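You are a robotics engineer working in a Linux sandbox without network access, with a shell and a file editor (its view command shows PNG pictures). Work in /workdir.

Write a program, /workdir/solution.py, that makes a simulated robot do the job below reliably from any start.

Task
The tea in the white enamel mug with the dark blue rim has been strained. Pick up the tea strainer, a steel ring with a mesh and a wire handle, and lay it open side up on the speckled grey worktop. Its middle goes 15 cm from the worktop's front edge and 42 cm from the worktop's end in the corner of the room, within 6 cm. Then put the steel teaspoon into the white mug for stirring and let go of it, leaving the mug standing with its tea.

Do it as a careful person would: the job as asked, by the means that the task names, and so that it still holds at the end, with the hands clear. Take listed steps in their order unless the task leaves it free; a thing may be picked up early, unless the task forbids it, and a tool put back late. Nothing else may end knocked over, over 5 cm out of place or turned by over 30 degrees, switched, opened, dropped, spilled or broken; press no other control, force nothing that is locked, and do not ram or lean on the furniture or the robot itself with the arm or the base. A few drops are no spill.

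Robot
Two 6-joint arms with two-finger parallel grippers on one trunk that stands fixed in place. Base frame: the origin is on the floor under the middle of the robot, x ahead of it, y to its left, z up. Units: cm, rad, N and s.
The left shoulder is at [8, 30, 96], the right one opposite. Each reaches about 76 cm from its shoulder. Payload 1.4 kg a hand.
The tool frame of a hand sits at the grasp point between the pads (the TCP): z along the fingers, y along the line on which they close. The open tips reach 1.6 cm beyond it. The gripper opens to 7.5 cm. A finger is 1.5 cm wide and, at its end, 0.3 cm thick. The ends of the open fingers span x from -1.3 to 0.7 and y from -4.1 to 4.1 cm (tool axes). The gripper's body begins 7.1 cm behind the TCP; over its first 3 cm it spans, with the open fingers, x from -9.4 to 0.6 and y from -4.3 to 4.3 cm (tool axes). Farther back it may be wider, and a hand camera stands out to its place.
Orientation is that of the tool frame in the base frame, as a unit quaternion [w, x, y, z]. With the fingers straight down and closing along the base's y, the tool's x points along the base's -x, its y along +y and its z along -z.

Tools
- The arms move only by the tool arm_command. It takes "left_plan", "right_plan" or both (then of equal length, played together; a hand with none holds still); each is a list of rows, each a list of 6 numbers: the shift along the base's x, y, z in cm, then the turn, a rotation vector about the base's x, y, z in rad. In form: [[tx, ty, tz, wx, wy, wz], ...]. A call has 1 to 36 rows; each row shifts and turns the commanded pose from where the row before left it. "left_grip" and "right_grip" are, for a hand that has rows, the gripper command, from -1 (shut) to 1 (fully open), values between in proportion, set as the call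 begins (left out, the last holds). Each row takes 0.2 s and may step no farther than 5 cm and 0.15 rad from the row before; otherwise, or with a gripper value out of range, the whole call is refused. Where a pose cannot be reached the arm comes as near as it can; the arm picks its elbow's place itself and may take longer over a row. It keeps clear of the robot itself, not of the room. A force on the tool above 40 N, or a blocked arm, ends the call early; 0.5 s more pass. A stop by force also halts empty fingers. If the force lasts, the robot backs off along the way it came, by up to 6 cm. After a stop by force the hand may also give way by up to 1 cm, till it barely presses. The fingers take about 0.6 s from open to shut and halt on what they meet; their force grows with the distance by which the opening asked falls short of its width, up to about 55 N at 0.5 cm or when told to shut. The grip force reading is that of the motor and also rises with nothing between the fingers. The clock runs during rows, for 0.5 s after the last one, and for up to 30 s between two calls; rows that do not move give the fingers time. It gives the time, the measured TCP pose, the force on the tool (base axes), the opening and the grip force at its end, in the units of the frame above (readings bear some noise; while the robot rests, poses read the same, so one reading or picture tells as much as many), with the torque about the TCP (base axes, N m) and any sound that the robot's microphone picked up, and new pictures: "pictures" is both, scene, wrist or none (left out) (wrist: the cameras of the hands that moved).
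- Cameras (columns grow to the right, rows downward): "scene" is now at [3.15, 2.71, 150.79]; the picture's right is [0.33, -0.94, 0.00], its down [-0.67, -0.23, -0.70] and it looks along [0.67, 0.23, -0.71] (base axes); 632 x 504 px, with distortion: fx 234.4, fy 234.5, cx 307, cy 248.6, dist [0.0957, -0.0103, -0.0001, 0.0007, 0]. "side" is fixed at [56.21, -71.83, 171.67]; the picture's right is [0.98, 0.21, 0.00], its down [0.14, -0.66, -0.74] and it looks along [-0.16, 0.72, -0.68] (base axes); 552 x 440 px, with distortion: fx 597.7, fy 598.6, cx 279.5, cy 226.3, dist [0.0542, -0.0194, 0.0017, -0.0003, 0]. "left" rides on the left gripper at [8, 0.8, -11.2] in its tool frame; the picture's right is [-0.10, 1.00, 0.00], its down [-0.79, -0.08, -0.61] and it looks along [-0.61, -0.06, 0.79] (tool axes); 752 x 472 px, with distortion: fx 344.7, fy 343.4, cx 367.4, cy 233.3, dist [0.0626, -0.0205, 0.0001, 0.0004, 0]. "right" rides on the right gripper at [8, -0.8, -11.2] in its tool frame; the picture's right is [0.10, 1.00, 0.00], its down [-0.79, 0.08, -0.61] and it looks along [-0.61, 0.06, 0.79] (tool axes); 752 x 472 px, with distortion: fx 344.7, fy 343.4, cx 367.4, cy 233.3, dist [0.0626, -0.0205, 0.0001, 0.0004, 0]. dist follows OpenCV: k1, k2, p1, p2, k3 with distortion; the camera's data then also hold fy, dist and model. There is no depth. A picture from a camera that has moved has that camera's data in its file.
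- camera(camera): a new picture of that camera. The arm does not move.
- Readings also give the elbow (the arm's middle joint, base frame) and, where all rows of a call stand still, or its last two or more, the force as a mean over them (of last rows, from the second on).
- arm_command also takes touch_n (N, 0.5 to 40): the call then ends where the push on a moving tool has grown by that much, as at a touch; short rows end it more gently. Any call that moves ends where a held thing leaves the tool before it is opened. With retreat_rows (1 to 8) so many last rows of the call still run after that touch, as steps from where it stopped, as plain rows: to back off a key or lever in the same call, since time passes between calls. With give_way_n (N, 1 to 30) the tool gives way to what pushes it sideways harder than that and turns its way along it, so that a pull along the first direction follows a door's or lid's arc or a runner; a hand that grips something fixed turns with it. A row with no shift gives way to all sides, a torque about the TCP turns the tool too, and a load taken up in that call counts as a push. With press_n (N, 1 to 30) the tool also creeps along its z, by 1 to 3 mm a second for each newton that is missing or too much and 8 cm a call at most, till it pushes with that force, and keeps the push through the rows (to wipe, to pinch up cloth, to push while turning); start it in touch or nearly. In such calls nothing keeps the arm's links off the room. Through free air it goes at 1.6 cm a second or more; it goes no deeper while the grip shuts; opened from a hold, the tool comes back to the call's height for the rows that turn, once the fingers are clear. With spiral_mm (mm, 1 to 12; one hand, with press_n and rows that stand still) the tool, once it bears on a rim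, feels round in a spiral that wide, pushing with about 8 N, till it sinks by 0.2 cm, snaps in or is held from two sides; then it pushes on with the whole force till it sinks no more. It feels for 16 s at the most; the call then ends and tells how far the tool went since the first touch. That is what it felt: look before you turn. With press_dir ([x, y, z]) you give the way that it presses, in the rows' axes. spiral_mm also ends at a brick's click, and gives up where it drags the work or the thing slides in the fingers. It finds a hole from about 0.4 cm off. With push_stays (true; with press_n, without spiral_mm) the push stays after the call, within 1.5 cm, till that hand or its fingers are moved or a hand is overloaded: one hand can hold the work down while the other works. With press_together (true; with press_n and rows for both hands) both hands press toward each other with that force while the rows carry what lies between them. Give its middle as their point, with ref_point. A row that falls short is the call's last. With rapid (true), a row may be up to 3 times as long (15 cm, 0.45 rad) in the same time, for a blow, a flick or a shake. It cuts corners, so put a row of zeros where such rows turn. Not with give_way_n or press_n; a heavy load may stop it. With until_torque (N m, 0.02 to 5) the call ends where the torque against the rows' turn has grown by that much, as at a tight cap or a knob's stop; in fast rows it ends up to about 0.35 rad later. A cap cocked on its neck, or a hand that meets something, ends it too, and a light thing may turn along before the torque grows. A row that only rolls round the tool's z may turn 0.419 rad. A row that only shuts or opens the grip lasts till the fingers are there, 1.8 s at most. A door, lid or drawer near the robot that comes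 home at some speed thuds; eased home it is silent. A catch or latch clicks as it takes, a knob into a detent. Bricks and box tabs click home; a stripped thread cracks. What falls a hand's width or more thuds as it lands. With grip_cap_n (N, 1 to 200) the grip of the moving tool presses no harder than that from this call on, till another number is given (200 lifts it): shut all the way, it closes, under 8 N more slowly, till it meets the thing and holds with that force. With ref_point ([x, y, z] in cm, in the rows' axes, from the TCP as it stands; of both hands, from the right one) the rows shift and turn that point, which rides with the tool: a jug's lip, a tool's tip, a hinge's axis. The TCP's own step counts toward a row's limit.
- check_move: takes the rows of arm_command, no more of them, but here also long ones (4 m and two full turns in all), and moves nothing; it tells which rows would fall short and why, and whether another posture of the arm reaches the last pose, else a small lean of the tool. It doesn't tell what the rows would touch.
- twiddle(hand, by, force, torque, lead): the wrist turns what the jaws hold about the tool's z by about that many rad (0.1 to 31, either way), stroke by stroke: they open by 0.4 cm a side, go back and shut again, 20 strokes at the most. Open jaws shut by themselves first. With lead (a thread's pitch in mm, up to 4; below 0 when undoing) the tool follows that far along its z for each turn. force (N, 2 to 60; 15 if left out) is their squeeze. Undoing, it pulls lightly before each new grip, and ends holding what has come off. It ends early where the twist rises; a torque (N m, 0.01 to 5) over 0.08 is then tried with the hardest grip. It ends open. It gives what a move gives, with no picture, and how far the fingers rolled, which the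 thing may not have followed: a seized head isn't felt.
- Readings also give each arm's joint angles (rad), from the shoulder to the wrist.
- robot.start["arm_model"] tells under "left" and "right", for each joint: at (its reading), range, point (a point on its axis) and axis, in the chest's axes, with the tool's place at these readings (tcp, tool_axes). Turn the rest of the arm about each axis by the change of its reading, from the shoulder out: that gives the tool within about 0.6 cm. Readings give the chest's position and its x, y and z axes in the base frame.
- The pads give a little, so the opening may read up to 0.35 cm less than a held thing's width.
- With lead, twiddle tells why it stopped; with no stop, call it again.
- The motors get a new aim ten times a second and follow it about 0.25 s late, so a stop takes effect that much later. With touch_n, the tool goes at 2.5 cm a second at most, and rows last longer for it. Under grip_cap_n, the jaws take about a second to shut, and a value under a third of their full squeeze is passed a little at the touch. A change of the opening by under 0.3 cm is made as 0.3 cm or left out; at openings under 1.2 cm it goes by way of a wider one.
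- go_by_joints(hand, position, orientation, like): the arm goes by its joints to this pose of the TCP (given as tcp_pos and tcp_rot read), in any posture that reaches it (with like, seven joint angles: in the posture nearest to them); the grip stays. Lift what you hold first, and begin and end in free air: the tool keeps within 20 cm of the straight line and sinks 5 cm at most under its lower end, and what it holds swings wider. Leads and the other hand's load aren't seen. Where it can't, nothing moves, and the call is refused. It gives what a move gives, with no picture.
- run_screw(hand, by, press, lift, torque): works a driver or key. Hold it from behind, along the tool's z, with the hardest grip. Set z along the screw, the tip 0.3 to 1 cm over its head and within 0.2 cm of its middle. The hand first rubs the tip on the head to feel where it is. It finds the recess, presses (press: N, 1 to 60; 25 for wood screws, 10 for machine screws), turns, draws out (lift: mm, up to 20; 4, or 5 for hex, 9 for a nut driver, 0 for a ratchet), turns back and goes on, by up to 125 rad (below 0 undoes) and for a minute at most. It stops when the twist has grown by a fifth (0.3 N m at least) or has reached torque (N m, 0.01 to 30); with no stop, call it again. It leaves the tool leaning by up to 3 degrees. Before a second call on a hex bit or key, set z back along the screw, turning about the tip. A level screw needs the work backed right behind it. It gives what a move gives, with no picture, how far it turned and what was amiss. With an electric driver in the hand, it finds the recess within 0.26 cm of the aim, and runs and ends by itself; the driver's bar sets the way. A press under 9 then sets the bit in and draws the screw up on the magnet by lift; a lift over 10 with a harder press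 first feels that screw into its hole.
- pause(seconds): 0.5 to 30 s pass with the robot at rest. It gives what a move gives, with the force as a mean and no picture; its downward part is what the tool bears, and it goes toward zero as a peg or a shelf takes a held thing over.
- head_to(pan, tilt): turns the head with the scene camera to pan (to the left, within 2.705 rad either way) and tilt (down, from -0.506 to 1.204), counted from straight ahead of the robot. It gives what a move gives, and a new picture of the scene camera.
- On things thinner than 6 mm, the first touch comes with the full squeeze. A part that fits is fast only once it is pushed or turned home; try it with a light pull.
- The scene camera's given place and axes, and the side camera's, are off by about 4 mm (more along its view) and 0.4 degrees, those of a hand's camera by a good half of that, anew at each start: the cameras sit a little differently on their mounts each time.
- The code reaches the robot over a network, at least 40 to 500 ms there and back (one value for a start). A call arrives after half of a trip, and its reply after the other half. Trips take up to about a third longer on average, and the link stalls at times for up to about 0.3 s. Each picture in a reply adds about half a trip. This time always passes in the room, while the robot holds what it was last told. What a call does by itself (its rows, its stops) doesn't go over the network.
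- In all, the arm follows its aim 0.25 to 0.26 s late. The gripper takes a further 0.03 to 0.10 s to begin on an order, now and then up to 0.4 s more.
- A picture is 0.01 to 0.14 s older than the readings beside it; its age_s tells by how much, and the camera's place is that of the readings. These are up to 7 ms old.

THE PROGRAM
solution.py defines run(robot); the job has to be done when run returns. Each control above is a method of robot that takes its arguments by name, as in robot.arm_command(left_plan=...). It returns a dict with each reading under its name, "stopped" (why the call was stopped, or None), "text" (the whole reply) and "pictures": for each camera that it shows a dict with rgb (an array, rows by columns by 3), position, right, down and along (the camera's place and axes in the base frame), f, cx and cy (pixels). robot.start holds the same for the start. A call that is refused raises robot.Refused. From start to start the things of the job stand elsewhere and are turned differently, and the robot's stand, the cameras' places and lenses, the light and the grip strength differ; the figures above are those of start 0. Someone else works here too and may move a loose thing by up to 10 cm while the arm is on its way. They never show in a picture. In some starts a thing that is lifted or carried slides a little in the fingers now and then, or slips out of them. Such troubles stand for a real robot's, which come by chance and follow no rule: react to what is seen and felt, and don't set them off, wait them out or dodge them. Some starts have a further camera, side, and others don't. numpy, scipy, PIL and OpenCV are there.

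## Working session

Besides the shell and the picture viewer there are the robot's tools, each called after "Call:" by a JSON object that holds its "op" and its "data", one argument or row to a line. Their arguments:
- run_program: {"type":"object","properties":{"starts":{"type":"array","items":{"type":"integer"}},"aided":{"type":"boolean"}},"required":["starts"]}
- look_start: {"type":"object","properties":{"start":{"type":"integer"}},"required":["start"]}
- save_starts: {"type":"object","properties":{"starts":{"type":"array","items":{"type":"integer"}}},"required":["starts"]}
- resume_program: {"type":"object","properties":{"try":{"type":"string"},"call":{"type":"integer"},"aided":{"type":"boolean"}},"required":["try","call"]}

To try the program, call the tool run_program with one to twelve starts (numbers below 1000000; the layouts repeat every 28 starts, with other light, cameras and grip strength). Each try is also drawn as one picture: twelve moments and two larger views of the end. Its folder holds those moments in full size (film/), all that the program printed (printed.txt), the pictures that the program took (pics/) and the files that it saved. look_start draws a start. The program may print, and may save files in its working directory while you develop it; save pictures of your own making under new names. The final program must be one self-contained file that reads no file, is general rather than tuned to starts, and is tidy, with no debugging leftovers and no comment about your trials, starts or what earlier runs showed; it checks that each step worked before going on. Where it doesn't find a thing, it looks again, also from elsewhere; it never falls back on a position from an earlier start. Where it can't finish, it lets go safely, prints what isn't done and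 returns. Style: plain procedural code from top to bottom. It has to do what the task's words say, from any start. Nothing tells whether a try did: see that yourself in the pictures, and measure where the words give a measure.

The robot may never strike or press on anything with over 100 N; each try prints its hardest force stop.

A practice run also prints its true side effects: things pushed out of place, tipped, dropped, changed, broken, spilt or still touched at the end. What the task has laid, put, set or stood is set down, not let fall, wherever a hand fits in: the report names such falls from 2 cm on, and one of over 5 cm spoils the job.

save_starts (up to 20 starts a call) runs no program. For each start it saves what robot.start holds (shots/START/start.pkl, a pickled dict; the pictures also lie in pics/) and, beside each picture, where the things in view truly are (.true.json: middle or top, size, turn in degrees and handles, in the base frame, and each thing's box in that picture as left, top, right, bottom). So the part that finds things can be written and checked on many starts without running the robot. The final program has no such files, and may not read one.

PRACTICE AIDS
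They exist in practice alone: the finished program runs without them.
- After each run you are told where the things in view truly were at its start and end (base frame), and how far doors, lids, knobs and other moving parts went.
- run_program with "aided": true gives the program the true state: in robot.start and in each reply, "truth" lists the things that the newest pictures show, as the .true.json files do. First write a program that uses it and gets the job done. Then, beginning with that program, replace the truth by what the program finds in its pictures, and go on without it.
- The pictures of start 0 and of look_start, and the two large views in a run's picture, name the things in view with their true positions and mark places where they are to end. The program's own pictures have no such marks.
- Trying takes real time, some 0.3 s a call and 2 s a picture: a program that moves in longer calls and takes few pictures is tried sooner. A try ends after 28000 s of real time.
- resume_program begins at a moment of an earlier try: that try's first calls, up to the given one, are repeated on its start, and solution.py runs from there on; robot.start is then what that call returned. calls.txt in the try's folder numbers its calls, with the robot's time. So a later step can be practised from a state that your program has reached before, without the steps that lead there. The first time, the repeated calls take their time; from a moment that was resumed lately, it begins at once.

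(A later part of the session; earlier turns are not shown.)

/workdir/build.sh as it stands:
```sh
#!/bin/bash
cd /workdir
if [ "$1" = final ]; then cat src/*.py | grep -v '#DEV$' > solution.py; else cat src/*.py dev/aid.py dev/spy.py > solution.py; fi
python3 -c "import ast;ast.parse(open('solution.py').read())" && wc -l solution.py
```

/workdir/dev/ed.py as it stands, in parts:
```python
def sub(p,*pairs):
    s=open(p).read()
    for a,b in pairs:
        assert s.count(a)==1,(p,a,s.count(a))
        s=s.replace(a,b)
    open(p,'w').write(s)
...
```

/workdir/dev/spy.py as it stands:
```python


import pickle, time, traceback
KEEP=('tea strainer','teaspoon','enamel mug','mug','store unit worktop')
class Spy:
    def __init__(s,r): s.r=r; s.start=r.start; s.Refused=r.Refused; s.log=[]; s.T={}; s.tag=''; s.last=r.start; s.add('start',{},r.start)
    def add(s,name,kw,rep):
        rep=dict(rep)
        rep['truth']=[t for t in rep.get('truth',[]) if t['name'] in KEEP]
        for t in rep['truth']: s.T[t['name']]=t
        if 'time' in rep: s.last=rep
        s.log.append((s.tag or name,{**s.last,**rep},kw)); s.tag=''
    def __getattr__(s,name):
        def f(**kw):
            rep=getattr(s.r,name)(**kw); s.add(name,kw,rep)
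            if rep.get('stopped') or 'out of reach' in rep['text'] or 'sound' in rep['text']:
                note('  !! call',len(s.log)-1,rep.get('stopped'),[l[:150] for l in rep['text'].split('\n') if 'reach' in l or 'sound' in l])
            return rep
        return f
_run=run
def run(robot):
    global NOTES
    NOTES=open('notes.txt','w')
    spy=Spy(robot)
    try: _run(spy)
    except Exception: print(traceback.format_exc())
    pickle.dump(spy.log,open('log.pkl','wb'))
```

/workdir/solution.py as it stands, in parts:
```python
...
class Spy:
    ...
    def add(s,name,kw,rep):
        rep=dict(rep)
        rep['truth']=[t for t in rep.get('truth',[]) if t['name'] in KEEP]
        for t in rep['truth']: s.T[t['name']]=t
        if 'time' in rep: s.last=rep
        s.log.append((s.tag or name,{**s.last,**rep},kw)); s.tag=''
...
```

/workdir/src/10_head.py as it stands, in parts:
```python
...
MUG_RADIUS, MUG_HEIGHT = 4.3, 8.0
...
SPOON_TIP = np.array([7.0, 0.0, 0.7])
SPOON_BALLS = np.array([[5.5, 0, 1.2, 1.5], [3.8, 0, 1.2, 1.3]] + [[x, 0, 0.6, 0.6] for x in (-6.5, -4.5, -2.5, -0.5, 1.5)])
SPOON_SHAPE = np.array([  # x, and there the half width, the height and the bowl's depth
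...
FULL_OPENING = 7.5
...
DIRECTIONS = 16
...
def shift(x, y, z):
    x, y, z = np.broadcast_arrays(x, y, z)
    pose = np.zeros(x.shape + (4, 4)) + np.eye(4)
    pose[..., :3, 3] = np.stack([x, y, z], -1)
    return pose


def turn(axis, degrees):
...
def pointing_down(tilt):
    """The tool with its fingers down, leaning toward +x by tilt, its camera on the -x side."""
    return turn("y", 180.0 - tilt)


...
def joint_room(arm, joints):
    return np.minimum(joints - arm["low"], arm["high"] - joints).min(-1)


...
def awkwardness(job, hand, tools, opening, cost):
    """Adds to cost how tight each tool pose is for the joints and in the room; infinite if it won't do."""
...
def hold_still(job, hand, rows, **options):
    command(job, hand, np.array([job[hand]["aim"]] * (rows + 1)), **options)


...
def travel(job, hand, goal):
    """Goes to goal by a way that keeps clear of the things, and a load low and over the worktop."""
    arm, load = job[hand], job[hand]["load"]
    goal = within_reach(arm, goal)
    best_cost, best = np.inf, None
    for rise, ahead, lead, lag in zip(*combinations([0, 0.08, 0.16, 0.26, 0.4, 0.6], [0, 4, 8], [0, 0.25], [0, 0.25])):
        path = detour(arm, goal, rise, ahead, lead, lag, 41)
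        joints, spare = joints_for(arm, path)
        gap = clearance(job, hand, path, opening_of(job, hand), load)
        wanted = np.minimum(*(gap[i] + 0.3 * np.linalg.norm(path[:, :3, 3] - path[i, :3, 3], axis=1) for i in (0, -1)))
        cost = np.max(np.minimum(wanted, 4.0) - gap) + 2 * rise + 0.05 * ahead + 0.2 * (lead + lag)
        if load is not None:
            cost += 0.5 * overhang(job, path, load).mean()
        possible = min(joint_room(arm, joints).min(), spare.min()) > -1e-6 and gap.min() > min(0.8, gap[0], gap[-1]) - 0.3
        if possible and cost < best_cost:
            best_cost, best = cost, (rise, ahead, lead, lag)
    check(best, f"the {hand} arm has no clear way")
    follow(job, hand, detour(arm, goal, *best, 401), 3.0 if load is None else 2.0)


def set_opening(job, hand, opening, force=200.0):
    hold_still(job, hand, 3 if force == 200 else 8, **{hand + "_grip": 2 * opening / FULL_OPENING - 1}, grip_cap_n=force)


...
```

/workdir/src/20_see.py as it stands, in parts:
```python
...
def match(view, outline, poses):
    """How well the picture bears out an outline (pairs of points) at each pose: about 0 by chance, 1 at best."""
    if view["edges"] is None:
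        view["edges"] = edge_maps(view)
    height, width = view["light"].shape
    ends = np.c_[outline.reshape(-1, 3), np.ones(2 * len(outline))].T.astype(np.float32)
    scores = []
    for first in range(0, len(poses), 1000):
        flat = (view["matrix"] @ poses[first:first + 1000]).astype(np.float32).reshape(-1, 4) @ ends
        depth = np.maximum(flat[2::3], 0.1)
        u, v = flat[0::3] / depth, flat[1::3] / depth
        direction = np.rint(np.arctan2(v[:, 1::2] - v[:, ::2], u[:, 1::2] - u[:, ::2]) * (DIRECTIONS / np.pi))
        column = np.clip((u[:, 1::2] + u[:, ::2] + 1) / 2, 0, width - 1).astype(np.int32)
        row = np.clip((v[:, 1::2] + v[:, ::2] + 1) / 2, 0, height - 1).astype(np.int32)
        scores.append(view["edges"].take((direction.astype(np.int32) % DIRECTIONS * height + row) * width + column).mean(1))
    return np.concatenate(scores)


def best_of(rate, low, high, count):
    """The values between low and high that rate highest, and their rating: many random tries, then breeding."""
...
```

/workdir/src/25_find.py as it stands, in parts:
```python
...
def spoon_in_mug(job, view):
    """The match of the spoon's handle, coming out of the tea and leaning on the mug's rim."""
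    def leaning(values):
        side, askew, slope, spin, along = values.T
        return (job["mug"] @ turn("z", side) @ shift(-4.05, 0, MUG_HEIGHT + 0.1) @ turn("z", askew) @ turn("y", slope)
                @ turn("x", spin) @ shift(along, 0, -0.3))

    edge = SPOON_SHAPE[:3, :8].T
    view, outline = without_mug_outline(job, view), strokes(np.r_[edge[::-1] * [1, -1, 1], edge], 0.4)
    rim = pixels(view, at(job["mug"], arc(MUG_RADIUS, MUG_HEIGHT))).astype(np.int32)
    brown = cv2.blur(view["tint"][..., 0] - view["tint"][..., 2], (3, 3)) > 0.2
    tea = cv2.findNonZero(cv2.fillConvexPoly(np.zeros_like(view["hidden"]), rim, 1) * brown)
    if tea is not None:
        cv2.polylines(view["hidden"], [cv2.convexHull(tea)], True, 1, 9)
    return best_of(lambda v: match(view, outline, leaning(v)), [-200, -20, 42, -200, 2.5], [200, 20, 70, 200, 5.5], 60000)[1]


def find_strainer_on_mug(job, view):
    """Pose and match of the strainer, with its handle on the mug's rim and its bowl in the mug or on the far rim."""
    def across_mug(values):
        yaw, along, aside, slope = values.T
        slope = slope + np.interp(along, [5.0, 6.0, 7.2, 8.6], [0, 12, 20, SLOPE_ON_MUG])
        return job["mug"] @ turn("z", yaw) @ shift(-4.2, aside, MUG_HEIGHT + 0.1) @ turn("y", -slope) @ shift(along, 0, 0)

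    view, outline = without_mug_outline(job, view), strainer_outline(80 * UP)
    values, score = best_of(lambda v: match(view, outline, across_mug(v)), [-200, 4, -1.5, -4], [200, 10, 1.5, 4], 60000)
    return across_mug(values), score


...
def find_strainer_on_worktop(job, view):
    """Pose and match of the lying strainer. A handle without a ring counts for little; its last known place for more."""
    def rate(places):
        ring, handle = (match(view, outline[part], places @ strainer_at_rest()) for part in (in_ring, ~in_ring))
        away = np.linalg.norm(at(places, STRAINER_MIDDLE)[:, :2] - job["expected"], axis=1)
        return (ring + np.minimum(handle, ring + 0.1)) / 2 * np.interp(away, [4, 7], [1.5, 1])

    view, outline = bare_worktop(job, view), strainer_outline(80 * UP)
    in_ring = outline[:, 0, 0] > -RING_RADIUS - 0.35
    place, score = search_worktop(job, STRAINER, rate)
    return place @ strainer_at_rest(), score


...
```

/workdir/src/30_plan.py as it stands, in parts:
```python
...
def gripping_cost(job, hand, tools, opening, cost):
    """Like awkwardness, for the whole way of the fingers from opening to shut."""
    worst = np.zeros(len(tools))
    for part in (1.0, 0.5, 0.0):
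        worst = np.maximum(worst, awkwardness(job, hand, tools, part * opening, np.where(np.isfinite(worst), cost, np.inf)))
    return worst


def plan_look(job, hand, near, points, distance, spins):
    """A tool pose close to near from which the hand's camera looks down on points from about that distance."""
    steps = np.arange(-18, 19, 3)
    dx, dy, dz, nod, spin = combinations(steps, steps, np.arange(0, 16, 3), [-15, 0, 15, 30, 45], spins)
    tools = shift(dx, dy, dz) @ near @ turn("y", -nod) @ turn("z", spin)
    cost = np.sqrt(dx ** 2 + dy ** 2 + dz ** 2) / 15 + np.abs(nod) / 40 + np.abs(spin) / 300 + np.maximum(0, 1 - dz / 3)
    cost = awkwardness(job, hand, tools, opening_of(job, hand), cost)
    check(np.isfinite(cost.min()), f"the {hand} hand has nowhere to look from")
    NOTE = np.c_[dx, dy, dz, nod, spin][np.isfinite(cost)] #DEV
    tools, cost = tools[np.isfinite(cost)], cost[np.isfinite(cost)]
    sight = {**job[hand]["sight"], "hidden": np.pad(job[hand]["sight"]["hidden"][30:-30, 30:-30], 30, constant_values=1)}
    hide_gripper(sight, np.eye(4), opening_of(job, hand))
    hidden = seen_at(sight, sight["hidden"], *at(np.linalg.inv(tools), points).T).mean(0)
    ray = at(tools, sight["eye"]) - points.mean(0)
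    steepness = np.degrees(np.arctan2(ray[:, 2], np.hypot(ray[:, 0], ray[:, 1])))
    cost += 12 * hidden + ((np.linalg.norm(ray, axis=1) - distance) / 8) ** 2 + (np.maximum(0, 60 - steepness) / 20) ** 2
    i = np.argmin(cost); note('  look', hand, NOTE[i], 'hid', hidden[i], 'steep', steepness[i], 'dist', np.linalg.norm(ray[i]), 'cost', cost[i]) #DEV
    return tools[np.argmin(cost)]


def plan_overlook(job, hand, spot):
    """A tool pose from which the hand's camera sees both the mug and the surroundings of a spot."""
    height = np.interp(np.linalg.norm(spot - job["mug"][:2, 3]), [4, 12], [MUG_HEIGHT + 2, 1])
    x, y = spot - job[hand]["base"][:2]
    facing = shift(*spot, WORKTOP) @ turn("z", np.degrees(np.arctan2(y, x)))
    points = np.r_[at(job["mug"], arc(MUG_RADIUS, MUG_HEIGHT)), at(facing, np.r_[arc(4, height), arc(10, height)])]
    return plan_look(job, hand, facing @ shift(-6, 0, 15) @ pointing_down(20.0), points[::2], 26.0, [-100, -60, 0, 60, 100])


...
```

```bash
cd /workdir && cat src/40_flow.py
```

```text
# ---------------------------------------------------------------- looking around

HEAD_POSES = [(0.15, 0.85), (0.45, 0.75), (-0.1, 0.95)]
SAG = 0.5  # how much lower than it reads a hand hangs


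def head_view(job, pan, tilt):
    if job["head"] != (pan, tilt):
        job["robot"].head_to(pan=pan, tilt=tilt)
        job["head"] = (pan, tilt)
    region = np.stack(combinations([22, 100], [-50, 90], [WORKTOP - 6, WORKTOP + 9]), -1)
    job["robot"].tag = job["robot"].tag or 'survey' #DEV
    return view_of(job["robot"].camera(camera="scene")["pictures"]["scene"], 2, region)


def head_views(job):
    """Views of the head, turned one way after another, with the arms out of the way. Each renews the map."""
    for hand in HANDS:
        park(job, hand)
    for pan, tilt in HEAD_POSES:
        view = head_view(job, pan, tilt)
        if map_worktop(job, view):
            yield view


def survey(job):
    view = next(head_views(job), None)
    check(view, "the worktop and the enamel mug don't show")
    return view


def look_from(job, hand, tool):
    """A view from a hand at that tool pose, with the other hand out of the way."""
    park(job, HANDS[1 - HANDS.index(hand)])
    travel(job, hand, tool)
    job["robot"].tag = job["tag"] #DEV
    return look(job, hand)


def hand_views(job, first, spot):
    """Views round a spot from one hand after the other, each set true by where the mug is in it."""
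    for aside in ([0, 0], [0, 9], [0, -9], [10, 0]):
        for hand in sorted(HANDS, key=lambda name: name != first):
            job["tag"] = 'overlook' #DEV
            view = look_from(job, hand, plan_overlook(job, hand, spot + aside))
            error = recognise(view, MUG, job["mug"], 1.5) @ np.linalg.inv(job["mug"])
            yield {**copy_of(view), "matrix": view["matrix"] @ error, "eye": eye_in(view, error)}


def views_of_expected(job):
    return hand_views(job, "left" if job["expected"][1] > -2 else "right", job["expected"])


def locate(job, thing, find, *sources):
    """A thing's pose from the first view of these sources that shows it."""
    for views in sources:
        for view in views:
            pose = find(job, view)
            if pose is not None:
                return pose
    job["ruled out"] = []
    raise Setback(f"the {thing['name']} doesn't show in any picture")


def inspect(job, hand, thing, pose, near):
    """Brings the hand's camera over a thing and gives the thing's pose as this hand sees it."""
    job["tag"] = 'wide' #DEV
    view = look_from(job, hand, plan_look(job, hand, near, at(pose, thing["outlines"][0](80 * UP)[:, 0]), 20.0, [0]))
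    if pose[2, 3] > WORKTOP + MUG_HEIGHT - 1:
        return recognise(view, thing, recognise(view, MUG, job["mug"]) @ np.linalg.inv(job["mug"]) @ pose, 0.4)
    return recognise(view, thing, shift(0, 0, SAG) @ pose)


# ---------------------------------------------------------------- taking things and putting them down

GENTLE_GRIP = 14.0


def aimed(planned, seen, grip):
    """The tool's pose for a grip on a thing that is seen a little off its planned place and heading."""
    tool = turn("z", heading(seen) - heading(planned)) @ planned @ grip
    tool[:3, 3] = at(seen, grip[:3, 3])
    return tool


def close_in(job, hand, thing, pose, grip, opening):
    """Brings the open fingers to just short of their grip, looking on the way. Gives the thing's pose as last seen."""
    job["ruled out"].append(at(pose, thing["balls"][0, :3]))
    seen = inspect(job, hand, thing, pose, backed_off(pose @ grip, 2.5, 2.5))
    job["ruled out"], job["expected"] = [], pose[:2, 3]
    job[hand]["failed"].append(joints_for(job[hand], pose @ grip)[0])
    hover = backed_off(aimed(pose, seen, grip), 2.5, 2.5)
    if clearance(job, hand, hover, FULL_OPENING, touching=True) < 2:
        set_opening(job, hand, opening)
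    travel(job, hand, hover)
    job["robot"].tag = 'hover' #DEV
    seen = recognise(look(job, hand), thing, seen, 0.55)
    set_opening(job, hand, opening)
    return seen


def as_obstacle(pose, balls):
    return [(at(pose, part[:, :3])[:, 2].max() + 1 - WORKTOP, footprint(pose, part)) for part in (balls[:3], balls[3:])]


def above_mug(job, radius):
    """The room that a thing on or in the mug may take up, as an obstacle."""
    return [(MUG_HEIGHT + 4, footprint(job["mug"], np.array([[0, 0, 0, radius]])))]


def note_grip(job, hand, thing, pose, seen, hold):
    """Notes the hand's load, where it can be let go, and how far the hand's readings lie from what the head sees."""
    error = at(seen, hold[:3, 3]) - at(pose, hold[:3, 3])
    error[:2] *= min(0.9, 2.0 / (0.01 + np.hypot(*error[:2])))
    job[hand].update(load=held_balls(hold, thing["balls"]), rest=tool_pose(job, hand), error=shift(*error))
    job["set down"] &= thing is not STRAINER
    note('  error', error) #DEV
    job['hold'] = (thing, hold); state(job, hand, 'shut') #DEV


def holding(job, hand):
    return job[hand]["load"] is not None and opening_of(job, hand) > 0.01


def lift(job, hand, height):
    go_straight(job, hand, backed_off(job[hand]["rest"], 0.5, height), 1.0)
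    state(job, hand, 'lifted') #DEV
    check(holding(job, hand), f"the {hand} hand has lost its load")
    job[hand]["failed"] = []


def let_go(job, hand, opening):
    """Opens the fingers and draws them out lengthwise before they rise, so that they take nothing along."""
    arm = job[hand]
    state(job, hand, 'down') #DEV
    set_opening(job, hand, opening)
    arm["load"], job["expected"] = None, at(tool_pose(job, hand), arm["load"][:, :3].mean(0))[:2]
    go_straight(job, hand, backed_off(arm["aim"], 4.0, 0.6), 1.0)
    go_straight(job, hand, backed_off(arm["aim"], 0, 2.0))
    state(job, hand, 'free') #DEV


def put_down(job, hand, tool, opening):
    """Carries the load to a tool pose, feels for the worktop and lets go."""
    tool = job[hand]["error"] @ tool
    travel(job, hand, backed_off(tool, 0, 3.5))
    state(job, hand, 'over') #DEV
    check(holding(job, hand), f"the {hand} hand has lost its load")
    job[hand]["rest"] = tool
    go_straight(job, hand, backed_off(tool, 0, 1.4), 0.8)
    touch_down(job, hand, 3.2)
    job["set down"] = True
    let_go(job, hand, opening)


def empty_hands(job):
    """After a setback, puts back what a hand still holds, and opens a hand that has lost its load."""
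    for hand in HANDS:
        arm = job[hand]
        if holding(job, hand) and np.linalg.norm(tool_pose(job, hand)[:3, 3] - arm["rest"][:3, 3]) > 1:
            travel(job, hand, backed_off(arm["rest"], 0.5, 3.0))
            go_straight(job, hand, arm["rest"], 0.8)
        if arm["load"] is not None:
            let_go(job, hand, min(opening_of(job, hand) + 2.2, FULL_OPENING))


# ---------------------------------------------------------------- the strainer

def locate_strainer(job):
    """The strainer's pose, and whether it has been set down and lies in its place."""
    job["laid"] = None
    strainer = locate(job, STRAINER, find_strainer, views_of_expected(job))
    job["strainer room"] = as_obstacle(strainer, STRAINER_BALLS)
    off = np.linalg.norm(at(strainer, STRAINER_MIDDLE)[:2] - strainer_goal(job))
    note('  strainer off', dev(true_strainer(job['robot'].T), strainer) if job['robot'].T else '', 'laid off goal' if job["set down"] else '', off) #DEV
    if job["set down"] and off < TOLERANCE - 1:
        job["laid"] = strainer
    return strainer, job["laid"] is not None


def take_strainer(job, strainer):
    """Picks the strainer up by its handle."""
    hand, grip, hold = plan_strainer({**job, "strainer room": []}, strainer)
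    seen = close_in(job, hand, STRAINER, strainer, grip, STRAINER_OPENING)
    settle(job, hand, aimed(strainer, seen, grip))
    job["robot"].tag = 'at' #DEV
    seen = recognise(look(job, hand), STRAINER, seen, 0.25)
    set_opening(job, hand, 0, GENTLE_GRIP)  # a hard squeeze would snap the flat handle on edge
    _, across, up = tool_pose(job, hand)[:3, 1] @ seen[:3, :3]
    job[hand]["holds"] = hold, on_edge(hold, across * up)
    note_grip(job, hand, STRAINER, strainer, seen, hold)
    if not 0.05 < opening_of(job, hand) < 2.2:
        let_go(job, hand, STRAINER_OPENING)
        raise Setback("the fingers haven't got the strainer by its handle")
    lift(job, hand, 4.0)


def carry_strainer(job, hand):
    """Lays the held strainer in its place or, if this hold doesn't allow that, near it."""
    flat_hold, edge_hold = job[hand]["holds"]
    hold = flat_hold if opening_of(job, hand) > 0.6 else edge_hold
    job['hold'] = (STRAINER, hold) #DEV
    job[hand]["load"], job["strainer room"] = held_balls(hold, STRAINER_BALLS), []
    place, cost = plan_laying(job, hand, hold, strainer_places(job))
    if not np.isfinite(cost):
        place, cost = plan_laying(job, hand, hold, strainer_places(job, ANYWHERE))
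    check(np.isfinite(cost), "the strainer can't be laid down in this grip")
    put_down(job, hand, place, STRAINER_OPENING)
    job["strainer room"] = as_obstacle(place @ np.linalg.inv(hold), STRAINER_BALLS)


def lay_strainer(job):
    """Sees to it that the strainer lies in its place."""
    if not any(holding(job, hand) for hand in HANDS):
        empty_hands(job)
        survey(job)
        if not job["set down"]:
            job["strainer room"] = above_mug(job, 9.0)
        strainer, in_place = locate_strainer(job)
        if in_place:
            return
        take_strainer(job, strainer)
    carry_strainer(job, "left" if holding(job, "left") else "right")
    check(locate_strainer(job)[1], "the strainer doesn't lie in its place")


# ---------------------------------------------------------------- the spoon

def straddle(job, hand, thing, spoon, seen, grip):
    """Sets the fingertips on the worktop at both sides of the handle. Gives the spoon's pose as felt and seen there."""
    along = at(grip, FINGERTIP)[0]
    close_up = {**thing, "doubt": np.array([1.0, 0.4, 0.1, 4, 3, 3]), "pivot": (along, 0, 0), "enough": 0.12}
    for height, leeway in ((2.0, 0.7), (1.2, 1.0), (1.2, 1.6)):
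        settle(job, hand, backed_off(aimed(spoon, seen, grip), 0, height))
        go_straight(job, hand, shift(0, 0, -0.6) @ job[hand]["aim"], 0.6)
        touch_down(job, hand, height + 2.4, 5.0)
        tool = tool_pose(job, hand)
        tip = at(tool, FINGERTIP)
        raised = FINGERTIP_RADIUS + 0.1 + opening_of(job, hand) / 2 * abs(tool[2, 1])
        job["robot"].tag = 'at' #DEV
        seen = recognise(look(job, hand), close_up, shift(*tip) @ turn("z", heading(seen)) @ shift(-along, 0, -raised))
        miss = at(np.linalg.inv(seen), tip)[:2] - [along, 0]
        note('  miss', miss, 'over worktop', tip[2] - raised - WORKTOP) #DEV
        if np.abs(miss).max() < leeway:
            return seen
        go_straight(job, hand, backed_off(tool, 0, 1.5))
    raise Setback("the fingers don't get to the spoon's handle")


def draw_clear(job, hand):
    """Slides the gripped spoon out from beside or under a mug, if it would catch there on the way up."""
    arm = job[hand]
    way, distance, part = combinations(np.arange(0, 360, 20), [0, 2, 4, 6], [0.2, 0.5, 1.0, 1.0])
    tools = shift(*at(turn("z", way), [1, 0, 0]).T * distance * part) @ arm["rest"]
    tools[3::4] = backed_off(tools[3::4], 0.5, 3.0)
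    cost = awkwardness(job, hand, tools, opening_of(job, hand), 0.3 * distance)
    gap = (gap_to_things(job, at(np.linalg.inv(arm["error"]) @ tools, arm["load"][:, :3])) - arm["load"][:, 3]).min(1)
    best = 4 * np.argmin(np.minimum(cost, 12).reshape(-1, 4).mean(1) + 6 * np.maximum(0, 1 - gap[3::4])) + 2
    if gap[3] < 0.5:
        note('  draw clear', gap[3], way[best], distance[best], gap[best + 1]) #DEV
        go_straight(job, hand, backed_off(tools[best], 0, 0.3), 0.6)
        arm["rest"] = tools[best]


def take_spoon(job):
    """Picks the spoon up. Gives the hand, its hold and, if the spoon must be turned first, where to put it down."""
    thing = TOUCHED_SPOON if job["spoon touched"] else SPOON
    spoon = locate(job, thing, find_spoon, head_views(job), views_of_expected(job))
    job["spoon room"] = []
    hand, grip, opening, put = plan_spoon(job, spoon, 3.0 + 3.0 * job["turned"])
    seen = close_in(job, hand, thing, spoon, grip, opening)
    job["spoon hand"], job["spoon touched"] = None, True
    seen = straddle(job, hand, thing, spoon, seen, grip)

    half_width, height = (np.interp(at(grip, FINGERTIP)[0], SPOON_SHAPE[0], row) for row in SPOON_SHAPE[1:3])
    under = seen[:3, 1] * [1, 1, 0] * (height - FINGERTIP_RADIUS) * grip[2, 1] / grip[1, 1]
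    set_opening(job, hand, 2 * half_width + 1.0)
    go_straight(job, hand, shift(*under - (0.1 + opening / 2 * abs(grip[2, 1])) * UP) @ job[hand]["aim"])
    hold = spoon_hold(seen, tool_pose(job, hand))
    if abs(grip[0, 1]) > 0.1:  # a handle that lies askew is eased into line, or it would be flicked away
        set_opening(job, hand, 0, GENTLE_GRIP)
        set_opening(job, hand, 2 * half_width + 0.8)
    set_opening(job, hand, 0)
    note_grip(job, hand, thing, spoon, seen, hold)
    check(0.01 < opening_of(job, hand) < (0.95 if put is None else 3.6), "the fingers haven't got the spoon")
    job["spoon hand"] = hand
    draw_clear(job, hand)
    lift(job, hand, 3.0)
    return hand, hold, put


def check_mug(job, hand):
    """Makes sure, looking past the arm, that the mug doesn't stand somewhere else by now."""
    view = head_view(job, *job["head"])
    cube = np.stack(combinations([-1, 1], [-1, 1], [-1, 1]), -1)
    for centre, radius in zip(*arm_balls(job[hand], tool_pose(job, hand), 1.0)):
        hide(view, centre + radius * cube)
    mug = find_enamel_mug(job, view)
    check(mug is None or np.linalg.norm(mug[:3, 3] - job["mug"][:3, 3]) < 1.8, "the mug has been moved")


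def dip_spoon(job):
    """Takes the spoon, turning it on the worktop first if need be, lowers it into the mug and lets go."""
    hand, hold, put = take_spoon(job)
    while put is not None:
        put_down(job, hand, put, SPOON_OPENING)
        job["turned"] += 1
        check(job["turned"] < 5, "the spoon still lies awkwardly")
        hand, hold, put = take_spoon(job)

    over, inside, cost = plan_dipping(job, hand, hold)
    note('  dip', job['dip'], 'hold', at(hold, FINGERTIP)[0]) #DEV
    check(np.isfinite(cost), "the spoon can't be brought into the mug in this grip")
    job[hand]["error"][2, 3] *= 1.6  # in free air the hand is further off in height than when it bears on the worktop
    travel(job, hand, job[hand]["error"] @ over)
    settle(job, hand, job[hand]["error"] @ over)
    job["robot"].tag = 'over'; look(job, hand); job["robot"].tag = 'over' #DEV
    check_mug(job, hand)
    state(job, hand, 'over') #DEV
    check(holding(job, hand), f"the {hand} hand has lost its load")
    go_straight(job, hand, job[hand]["error"] @ inside, 1.0)
    let_go(job, hand, RELEASE_OPENING)


def spoon_stands_in_mug(job):
    """Whether a spoon that has been in a hand now shows in the mug, by the first view that leaves no doubt."""
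    if not job["spoon hand"]:
        return False
    job["spoon room"] = above_mug(job, 6.5)
    survey(job)
    for view in hand_views(job, job["spoon hand"], job["mug"][:2, 3]):
        score = spoon_in_mug(job, view)
        note('spoon in mug', score) #DEV
        if not 0.14 < score < 0.25:
            return score > 0.2
    return False


def stand_spoon(job):
    """Sees to it that the spoon stands in the mug."""
    empty_hands(job)
    if not spoon_stands_in_mug(job):
        dip_spoon(job)
        check(spoon_stands_in_mug(job), "the spoon doesn't show in the mug")


# ---------------------------------------------------------------- the job

def keep_trying(job, step, times):
    """Repeats a step, from a new look each time, until it has worked. False if it doesn't."""
    for _ in range(times):
        try:
            step(job)
            return True
        except (Setback, job["robot"].Refused) as trouble:
            print("Setback:", trouble)
            note('SETBACK', len(job['robot'].log) - 1, trouble) #DEV
    return False


def lower_loads(job):
    """Sets down what the hands hold right where they are."""
    for hand in HANDS:
        if holding(job, hand):
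            touch_down(job, hand, tool_pose(job, hand)[2, 3] - WORKTOP)
            let_go(job, hand, STRAINER_OPENING)


def park_both(job):
    for hand in HANDS:
        park(job, hand)


def do_steps(job):
    """Does the steps in their order. Gives what isn't done in the end, or None."""
    if not keep_trying(job, lay_strainer, 10):
        return "the strainer isn't in its place, and the spoon isn't in the mug"
    job["expected"] = job["mug"][:2, 3]
    if not keep_trying(job, stand_spoon, 12):
        return "the spoon isn't in the mug"
    job["expected"] = at(job["laid"], STRAINER_MIDDLE)[:2]
    if not keep_trying(job, lay_strainer, 6):
        return "the strainer is no longer in its place"
    return None


def run(robot):
    job = {"robot": robot, "reply": robot.start, "head": None, "ruled out": [], "strainer room": [], "spoon room": [],
           "set down": False, "laid": None, "spoon hand": None, "spoon touched": False, "turned": 0}
    for hand in HANDS:
        tool, view = tool_pose(job, hand), view_of(robot.start["pictures"][hand])
        sight = {"matrix": view["matrix"] @ tool, "eye": eye_in(view, tool), "hidden": view["hidden"]}
        job[hand] = read_arm(robot.start["arm_model"][hand], np.array(robot.start["chest position"]))
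        job[hand].update(aim=tool, sight=sight, load=None, failed=[])
    undone = do_steps(job)
    if undone:
        print(f"Not done: {undone}.")
    if not keep_trying(job, empty_hands, 2):
        keep_trying(job, lower_loads, 2)
    if not keep_trying(job, park_both, 3):
        print("Not done: the hands aren't clear.")
```

```bash
cd /workdir/dev && cat > e99.py <<'EOF'
from ed import *
sub('../src/10_head.py',
('''SPOON_BALLS = np.array([[5.5, 0, 1.2, 1.5], [3.8, 0, 1.2, 1.3]] + [[x, 0, 0.6, 0.6] for x in (-6.5, -4.5, -2.5, -0.5, 1.5)])''',
 '''SPOON_BALLS = np.array([[5.5, 0, 1.2, 1.5], [3.8, 0, 1.2, 1.3]] + [[x, 0, 0.6, 0.6] for x in np.arange(-6.5, 2, 2)])'''),
('''        possible = min(joint_room(arm, joints).min(), spare.min()) > -1e-6 and gap.min() > min(0.8, gap[0], gap[-1]) - 0.3
        if possible and cost < best_cost:''',
 '''        reached = min(joint_room(arm, joints).min(), spare.min()) > -1e-6
        if reached and gap.min() > min(0.8, gap[0], gap[-1]) - 0.3 and cost < best_cost:'''),
('''    hold_still(job, hand, 3 if force == 200 else 8, **{hand + "_grip": 2 * opening / FULL_OPENING - 1}, grip_cap_n=force)''',
 '''    grip = 2 * opening / FULL_OPENING - 1
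    hold_still(job, hand, 3 if force == 200 else 8, **{hand + "_grip": grip}, grip_cap_n=force)'''))
sub('../src/20_see.py',
('''        scores.append(view["edges"].take((direction.astype(np.int32) % DIRECTIONS * height + row) * width + column).mean(1))''',
 '''        cells = (direction.astype(np.int32) % DIRECTIONS * height + row) * width + column
        scores.append(view["edges"].take(cells).mean(1))'''))
sub('../src/25_find.py',
('''    return best_of(lambda v: match(view, outline, leaning(v)), [-200, -20, 42, -200, 2.5], [200, 20, 70, 200, 5.5], 60000)[1]''',
 '''    low, high = [-200, -20, 42, -200, 2.5], [200, 20, 70, 200, 5.5]
    return best_of(lambda v: match(view, outline, leaning(v)), low, high, 60000)[1]'''),
('''        return job["mug"] @ turn("z", yaw) @ shift(-4.2, aside, MUG_HEIGHT + 0.1) @ turn("y", -slope) @ shift(along, 0, 0)''',
 '''        on_rim = job["mug"] @ turn("z", yaw) @ shift(-4.2, aside, MUG_HEIGHT + 0.1)
        return on_rim @ turn("y", -slope) @ shift(along, 0, 0)'''),
('''    values, score = best_of(lambda v: match(view, outline, across_mug(v)), [-200, 4, -1.5, -4], [200, 10, 1.5, 4], 60000)''',
 '''    low, high = [-200, 4, -1.5, -4], [200, 10, 1.5, 4]
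    values, score = best_of(lambda v: match(view, outline, across_mug(v)), low, high, 60000)'''),
('''    """Pose and match of the lying strainer. A handle without a ring counts for little; its last known place for more."""''',
 '''    """Pose and match of the lying strainer. A handle without a ring counts for less, the expected place for more."""'''))
sub('../src/30_plan.py',
('''        worst = np.maximum(worst, awkwardness(job, hand, tools, part * opening, np.where(np.isfinite(worst), cost, np.inf)))''',
 '''        cost = np.where(np.isfinite(worst), cost, np.inf)
        worst = np.maximum(worst, awkwardness(job, hand, tools, part * opening, cost))'''),
('''    sight = {**job[hand]["sight"], "hidden": np.pad(job[hand]["sight"]["hidden"][30:-30, 30:-30], 30, constant_values=1)}''',
 '''    sight = dict(job[hand]["sight"])
    sight["hidden"] = np.pad(sight["hidden"][30:-30, 30:-30], 30, constant_values=1)'''),
('''    cost += 12 * hidden + ((np.linalg.norm(ray, axis=1) - distance) / 8) ** 2 + (np.maximum(0, 60 - steepness) / 20) ** 2''',
 '''    cost += 12 * hidden + (np.maximum(0, 60 - steepness) / 20) ** 2
    cost += ((np.linalg.norm(ray, axis=1) - distance) / 8) ** 2'''),
('''    return plan_look(job, hand, facing @ shift(-6, 0, 15) @ pointing_down(20.0), points[::2], 26.0, [-100, -60, 0, 60, 100])''',
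 '''    near = facing @ shift(-6, 0, 15) @ pointing_down(20.0)
    return plan_look(job, hand, near, points[::2], 26.0, [-100, -60, 0, 60, 100])'''))
EOF
python3 e99.py && cd .. && grep -n '.\{121,\}' src/*.py | grep -v '#DEV$'; ./build.sh final && grep -n "note\b\|note(\|state(\|NOTE\|\.tag\|'hold'\|\"tag\"\|truth\|'dip'" solution.py; python3 - <<'EOF'
import ast,collections,builtins
src=open('/workdir/solution.py').read()
t=ast.parse(src)
defs=set();
for n in t.body:
    if isinstance(n,(ast.FunctionDef,ast.ClassDef)): defs.add(n.name)
    elif isinstance(n,ast.Assign):
        for x in ast.walk(n):
            if isinstance(x,ast.Name) and isinstance(x.ctx,ast.Store): defs.add(x.id)
    elif isinstance(n,(ast.Import,ast.ImportFrom)):
        for a in n.names: defs.add(a.asname or a.name)
loads=collections.Counter(x.id for x in ast.walk(t) if isinstance(x,ast.Name) and isinstance(x.ctx,ast.Load))
print('unused top',[d for d in defs if not loads[d]])
for f in t.body:
    if isinstance(f,ast.FunctionDef):
        st={x.id for x in ast.walk(f) if isinstance(x,ast.Name) and isinstance(x.ctx,ast.Store)}|{a.arg for x in ast.walk(f) if isinstance(x,ast.arguments) for a in x.args+x.kwonlyargs+([x.vararg] if x.vararg else [])+([x.kwarg] if x.kwarg else [])}|{x.name for x in ast.walk(f) if isinstance(x,(ast.FunctionDef,ast.ExceptHandler)) and x is not f}
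        ld={x.id for x in ast.walk(f) if isinstance(x,ast.Name) and isinstance(x.ctx,ast.Load)}
        u=[s for s in st-ld if s!='_']; m=[s for s in ld-st-defs if not hasattr(builtins,s)]
        if u or m: print(f.name,'unused',u,'missing',m)
EOF
```

```text
1449 solution.py
unused top ['run']
```

```bash
cd /workdir && ./build.sh
```

```text
1558 solution.py
```

Call:
{"op": "run_program", "data": {
  "starts": [45],
  "aided": true
}}

```text
start 45: the program ran to its end; ended at 307 s after 130 calls; force stops 1, the hardest at 40 N; side effects: none; picture: runs/023_start45/film.png
truly, at the start (base frame, cm): tea strainer middle [64.7, 2.1, 100.7], turned -90.0 degrees; store unit worktop top [83.4, -8.0, 91.0], turned -90.0 degrees; teaspoon middle [62.6, -11.2, 91.7], turned -172.0 degrees; enamel mug middle [65.0, 0.3, 95.0], turned -80.0 degrees; folded cleaning cloth middle [68.0, -30.0, 91.3], its own corners [[59.9, -21.8, 91.1], [59.8, -22.5, 91.3], [60.3, -22.4, 91.4], [60.6, -22.1, 91.6]], 26% lying open; mug middle [71.1, 31.1, 95.7], turned -90.0 degrees; top store unit drawer middle [77.2, 35.7, 77.9], slid to 0.0 (shut 0.0, open 47.5); kettle switch middle [80.3, 38.3, 94.8], turned to 0.0 degrees (shut 0.0, open 14.0); labelled sachet middle [83.0, -27.0, 91.4]; batch card middle [66.0, -65.0, 91.0], its own corners [[61.8, -58.9, 91.0], [62.7, -71.6, 91.0], [70.2, -71.1, 91.0], [69.3, -58.4, 91.0]], 100% lying open; left store unit cupboard drawer middle [77.2, -10.4, 77.9], slid to 0.0 (shut 0.0, open 47.5); labelled sachet middle [83.0, -40.0, 91.4]
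truly, at the end (base frame, cm): tea strainer middle [65.4, 18.6, 93.4], turned -19.0 degrees; store unit worktop top [83.4, -8.0, 91.0], turned -90.0 degrees; teaspoon middle [63.4, 3.1, 96.8], turned -23.0 degrees; enamel mug middle [64.9, 0.3, 95.0], turned -80.0 degrees
truly, parts that move: top store unit drawer slides from 0 (shut) to 475 (open) mm: 0 at the start, 0 to 0 on the way, 0 at the end; kettle switch turns from 0 (shut) to 14 (open) degrees: 0 at the start, 0 to 0 on the way, 0 at the end; left store unit cupboard drawer slides from 0 (shut) to 475 (open) mm: 0 at the start, 0 to 0 on the way, 0 at the end; kettle lid turns from 0 (shut) to 82 (open) degrees: -0 at the start, -0 to -0 on the way, -0 at the end; second store unit drawer slides from 0 (shut) to 475 (open) mm: 0 at the start, 0 to 0 on the way, 0 at the end
Setback: stopped in row 1 (right hand): the force on the tool passed its limit at 40 N (the readings are from after the stop); the commanded pose is now the measured one
Setback: the spoon doesn't show in the mug
```

```bash
cd /workdir && cat runs/023_start45/notes.txt | cut -c1-260; ls runs/023_start45 runs/023_start45/pics
```

```text
edges 0.04 14.83 0.36
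mug 0.32
  look left [0 6 3 30 100] hid 0.03 steep 40.46 dist 27.02 cost 2.89
  see mug 1.5 score [0.43] moved [-1 -0.4 -1 -2 0.5 0]
strainer on mug 0.23
  strainer off [0.2 0.4 -0.1 -0.1 0.6 -0.4]  17.94
strainer plan [left -11.6 45 0 28 6 6.76 4.5]
  look left [-3 0 3 -15 0] hid 0 steep 11.18 dist 24.01 cost 7.13
  see mug 1 score [0.38] moved [-0.9 0.1 -0.9 -2.6 -0.5 -0]
  see strainer 0.4 score [0.35] moved [0.2 0.1 -0.2 -1.2 -0.9 -0.3]
  see strainer 0.55 score [0.31] moved [0 0.4 0.3 -1.4 -0.2 1.2]
  see strainer 0.25 score [0.27] moved [0.3 0 -0 0.2 1 0.1]
  error [0.43 0.35 -0.78]
  16 shut open 0.23 Fz 0.7 true [64.6 3.5 100.9] -100 57 off [-0.9 1.3 0.6]
  17 lifted open 0.23 Fz -3 true [64.5 3.5 103.1] -99 59 off [-0.9 1 0.5]
  18 over open 0.23 Fz 0.9 true [66.6 19.3 98.9] -19 28 off [-1.7 -0.4 0.9]
  touch [0.51 0.28 0.41 0.43 0.41 0.34 0.15 0.19] [2.4 0.6 1.7 0.8 2.4 0.8 1.9 2.3 3] lag 0.92
  27 down open 0.23 Fz 3 true [66.8 19.1 94.4] -19 27 off [-1.6 -0.4 1]
  30 free open 4.99 Fz -4.1 true [65.4 18.5 93.4] -19 2 off [0.7 0.5 -1.4]
  look left [0 -3 6 30 100] hid 0.13 steep 57.15 dist 31.53 cost 3.58
  see mug 1.5 score [0.42] moved [-1.8 -0.6 -0.7 -2.1 1.4 0]
strainer on worktop 0.32 [70.36 16.27] -18.82
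  strainer off [0.9 -0.6 -0.7 0 3 0.2] laid off goal 3.5
mug 0.39
spoon on worktop 0.51 [62.78 -11.18] -176.67
spoon plan [right [0.6 180 35] [0 -8 3.4] 2.33 to 59.5 -10 -60 45 7.21 16.93]
  look right [-3 -3 3 0 0] hid 0 steep 33.84 dist 22.75 cost 2.32
  see spoon 1 score [0.44] moved [-2.5 -0.8 -0.7 2 2.1 2.5]
  see spoon 0.55 score [0.34] moved [0.4 -0.4 0.2 -2.7 1.7 -0.7]
  !! call 43 stopped in row 1 (right hand): the force on the tool passed its limit at 40 N (the readings are from after the stop); the commanded pose is now the measured one []
SETBACK 43 stopped in row 1 (right hand): the force on the tool passed its limit at 40 N (the readings are from after the stop); the commanded pose is now the measured one
mug 0.4
spoon on worktop 0.49 [62.39 -12.05] -179.99
spoon plan [right [0.6 180 35] [0 -16 3.4] 3.51 to 59.5 -10 -60 45 7.23 18.13]
  look right [-3 0 3 0 0] hid 0 steep 33.9 dist 22.15 cost 2.35
  see spoon 1 score [0.39 0.21 0.27 0.35] moved [-2.2 -0.7 -0.1 -4.2 2 2]
  see spoon 0.55 score [0.4 0.18 0.22 0.31] moved [-0.1 -0.2 -0.3 -5.4 2.6 -1]
  touch [0.03 0.01 0.04] [4.7 4.7 6.1 7.9] lag 1.56
  see spoon 1 score [0.25 0.19 0.2 0.22] moved [1.9 0 -0.1 6.6 -1.1 2.7]
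  miss [-1.92 0.17] over worktop 0.86
  touch [0.41 0.04 0.01 0.03] [3.1 3.1 4.5 4.6 6.5] lag 0.76
  see spoon 1 score [0.29 0.25 0.22 0.25] moved [-0.1 0.2 0.1 -1.1 1.9 0.8]
  miss [0.07 -0.21] over worktop 0.83
  error [0.47 0.56 0.86]
  71 shut open 0.47 Fz 2.3 true [62.8 -11.7 91.7] -175 9 off [0.1 -0.2 -0.2]
  72 lifted open 0.47 Fz 2.3 true [62.5 -11.7 95.2] -175 9 off [0.1 -0 -0.2]
  73 over open 0.47 Fz 1 true [59.8 -9.8 95.8] -57 52 off [0.8 0.2 0.4]
  touch [0.34 0.45 0.43 0.4 -0.02 -0.01] [1.1 1.4 1.6 3.3 1.2 2.7 2] lag 1.29
  80 down open 0.47 Fz 2 true [60.2 -9.7 92.1] -57 53 off [0.8 0.2 0.3]
  83 free open 3.39 Fz -2.5 true [60.6 -9.4 91.7] -58 18 off [2.6 3.6 -2.6]
mug 0.4
spoon on worktop 0.47 [60.94 -10.01] -57.34
spoon plan [left [-3.8 0 50] [0 8 3.4] 2.87 5.35]
  look left [-3 0 3 0 0] hid 0.04 steep 21.89 dist 23.77 cost 4.65
  see spoon 1 score [0.2 0.26 0.12 0.14] moved [-1.5 1.5 -1.4 1.4 1.3 4.7]
  see spoon 0.55 score [0.23 0.23 0.15 0.14] moved [0.2 0.1 0.1 2.8 -1.3 -3.4]
  touch [0.5 0.35 0.57 0.11 0.29 0.07 -0] [1.8 2.3 3.1 -0.9 1.4 1.6 3.3 5.1] lag 1.87
  see spoon 1 score [0.33 0.18 0.16 0.24] moved [0.5 -0.4 0.1 -0.3 1.4 -5.8]
  miss [-0.57 0.34] over worktop -0.91
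  error [1.06 0.87 -0.78]
  106 shut open 0.7 Fz 2.3 true [61.7 -8.9 91.7] -53 12 off [0.2 0.9 0]
  107 lifted open 0.7 Fz -3.4 true [61.2 -8.6 92.8] -53 11 off [0.2 0.8 -0.1]
  dip [345 52 255 0.8 1.91] hold -4.18
mug 0.38
  112 over open 0.7 Fz -0.3 true [61 3.1 108.2] -19 101 off [0.1 0.3 0.3] TIP [0.8 -0.3 12] err [1.1 -0.4 0.6]
  113 down open 0.7 Fz 0.9 true [63.7 2.6 98.2] -19 101 off [0.1 0.4 0.3] TIP [3.8 -0.4 2.1] err [1.4 0.1 0.8]
  116 free open 2.57 Fz -2.5 true [63.4 3.1 96.8] -23 114 off [1.4 -2 -3.9] TIP [3.2 -0.6 0.7] err [2.6 -3.1 -3.4]
mug 0.37
  look left [0 6 3 30 100] hid 0.03 steep 40.46 dist 27.02 cost 2.89
  see mug 1.5 score [0.47] moved [-1 -0.6 -1 -2.2 0.3 0]
spoon in mug 0.12
SETBACK 121 the spoon doesn't show in the mug
mug 0.37
  look left [0 6 3 30 100] hid 0.03 steep 40.46 dist 27.02 cost 2.89
  see mug 1.5 score [0.47] moved [-1.2 -0.6 -0.9 -2.3 0.3 0]
spoon in mug 0.29
mug 0.37
  look left [0 -3 3 30 100] hid 0.13 steep 54.27 dist 28.93 cost 3.13
  see mug 1.5 score [0.46] moved [-1.3 -0.6 -1.1 -2.8 1 0]
strainer on worktop 0.23 [70.94 16.19] -19.62
  strainer off [1.5 -0.5 -0.8 -0.2 3 -0.6] laid off goal 3.03
runs/023_start45:
calls.txt
film
film.png
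log.pkl
notes.txt
pics
printed.txt
solution.py

runs/023_start45/pics:
000_left.json
000_left.png
000_right.json
000_right.png
000_scene.json
000_scene.png
000_side.json
000_side.png
004_scene.json
004_scene.png
005_scene.json
005_scene.png
008_left.json
008_left.png
011_left.json
011_left.png
013_left.json
013_left.png
019_left.json
019_left.png
041_left.json
041_left.png
045_scene.json
045_scene.png
048_right.json
048_right.png
050_right.json
050_right.png
059_scene.json
059_scene.png
062_right.json
062_right.png
064_right.json
064_right.png
073_right.json
073_right.png
085_right.json
085_right.png
107_scene.json
107_scene.png
110_left.json
110_left.png
113_left.json
113_left.png
126_left.json
126_left.png
136_left.json
136_left.png
137_scene.json
137_scene.png
145_scene.json
145_scene.png
147_left.json
147_left.png
150_scene.json
150_scene.png
152_left.json
152_left.png
155_scene.json
155_scene.png
157_left.json
157_left.png
```

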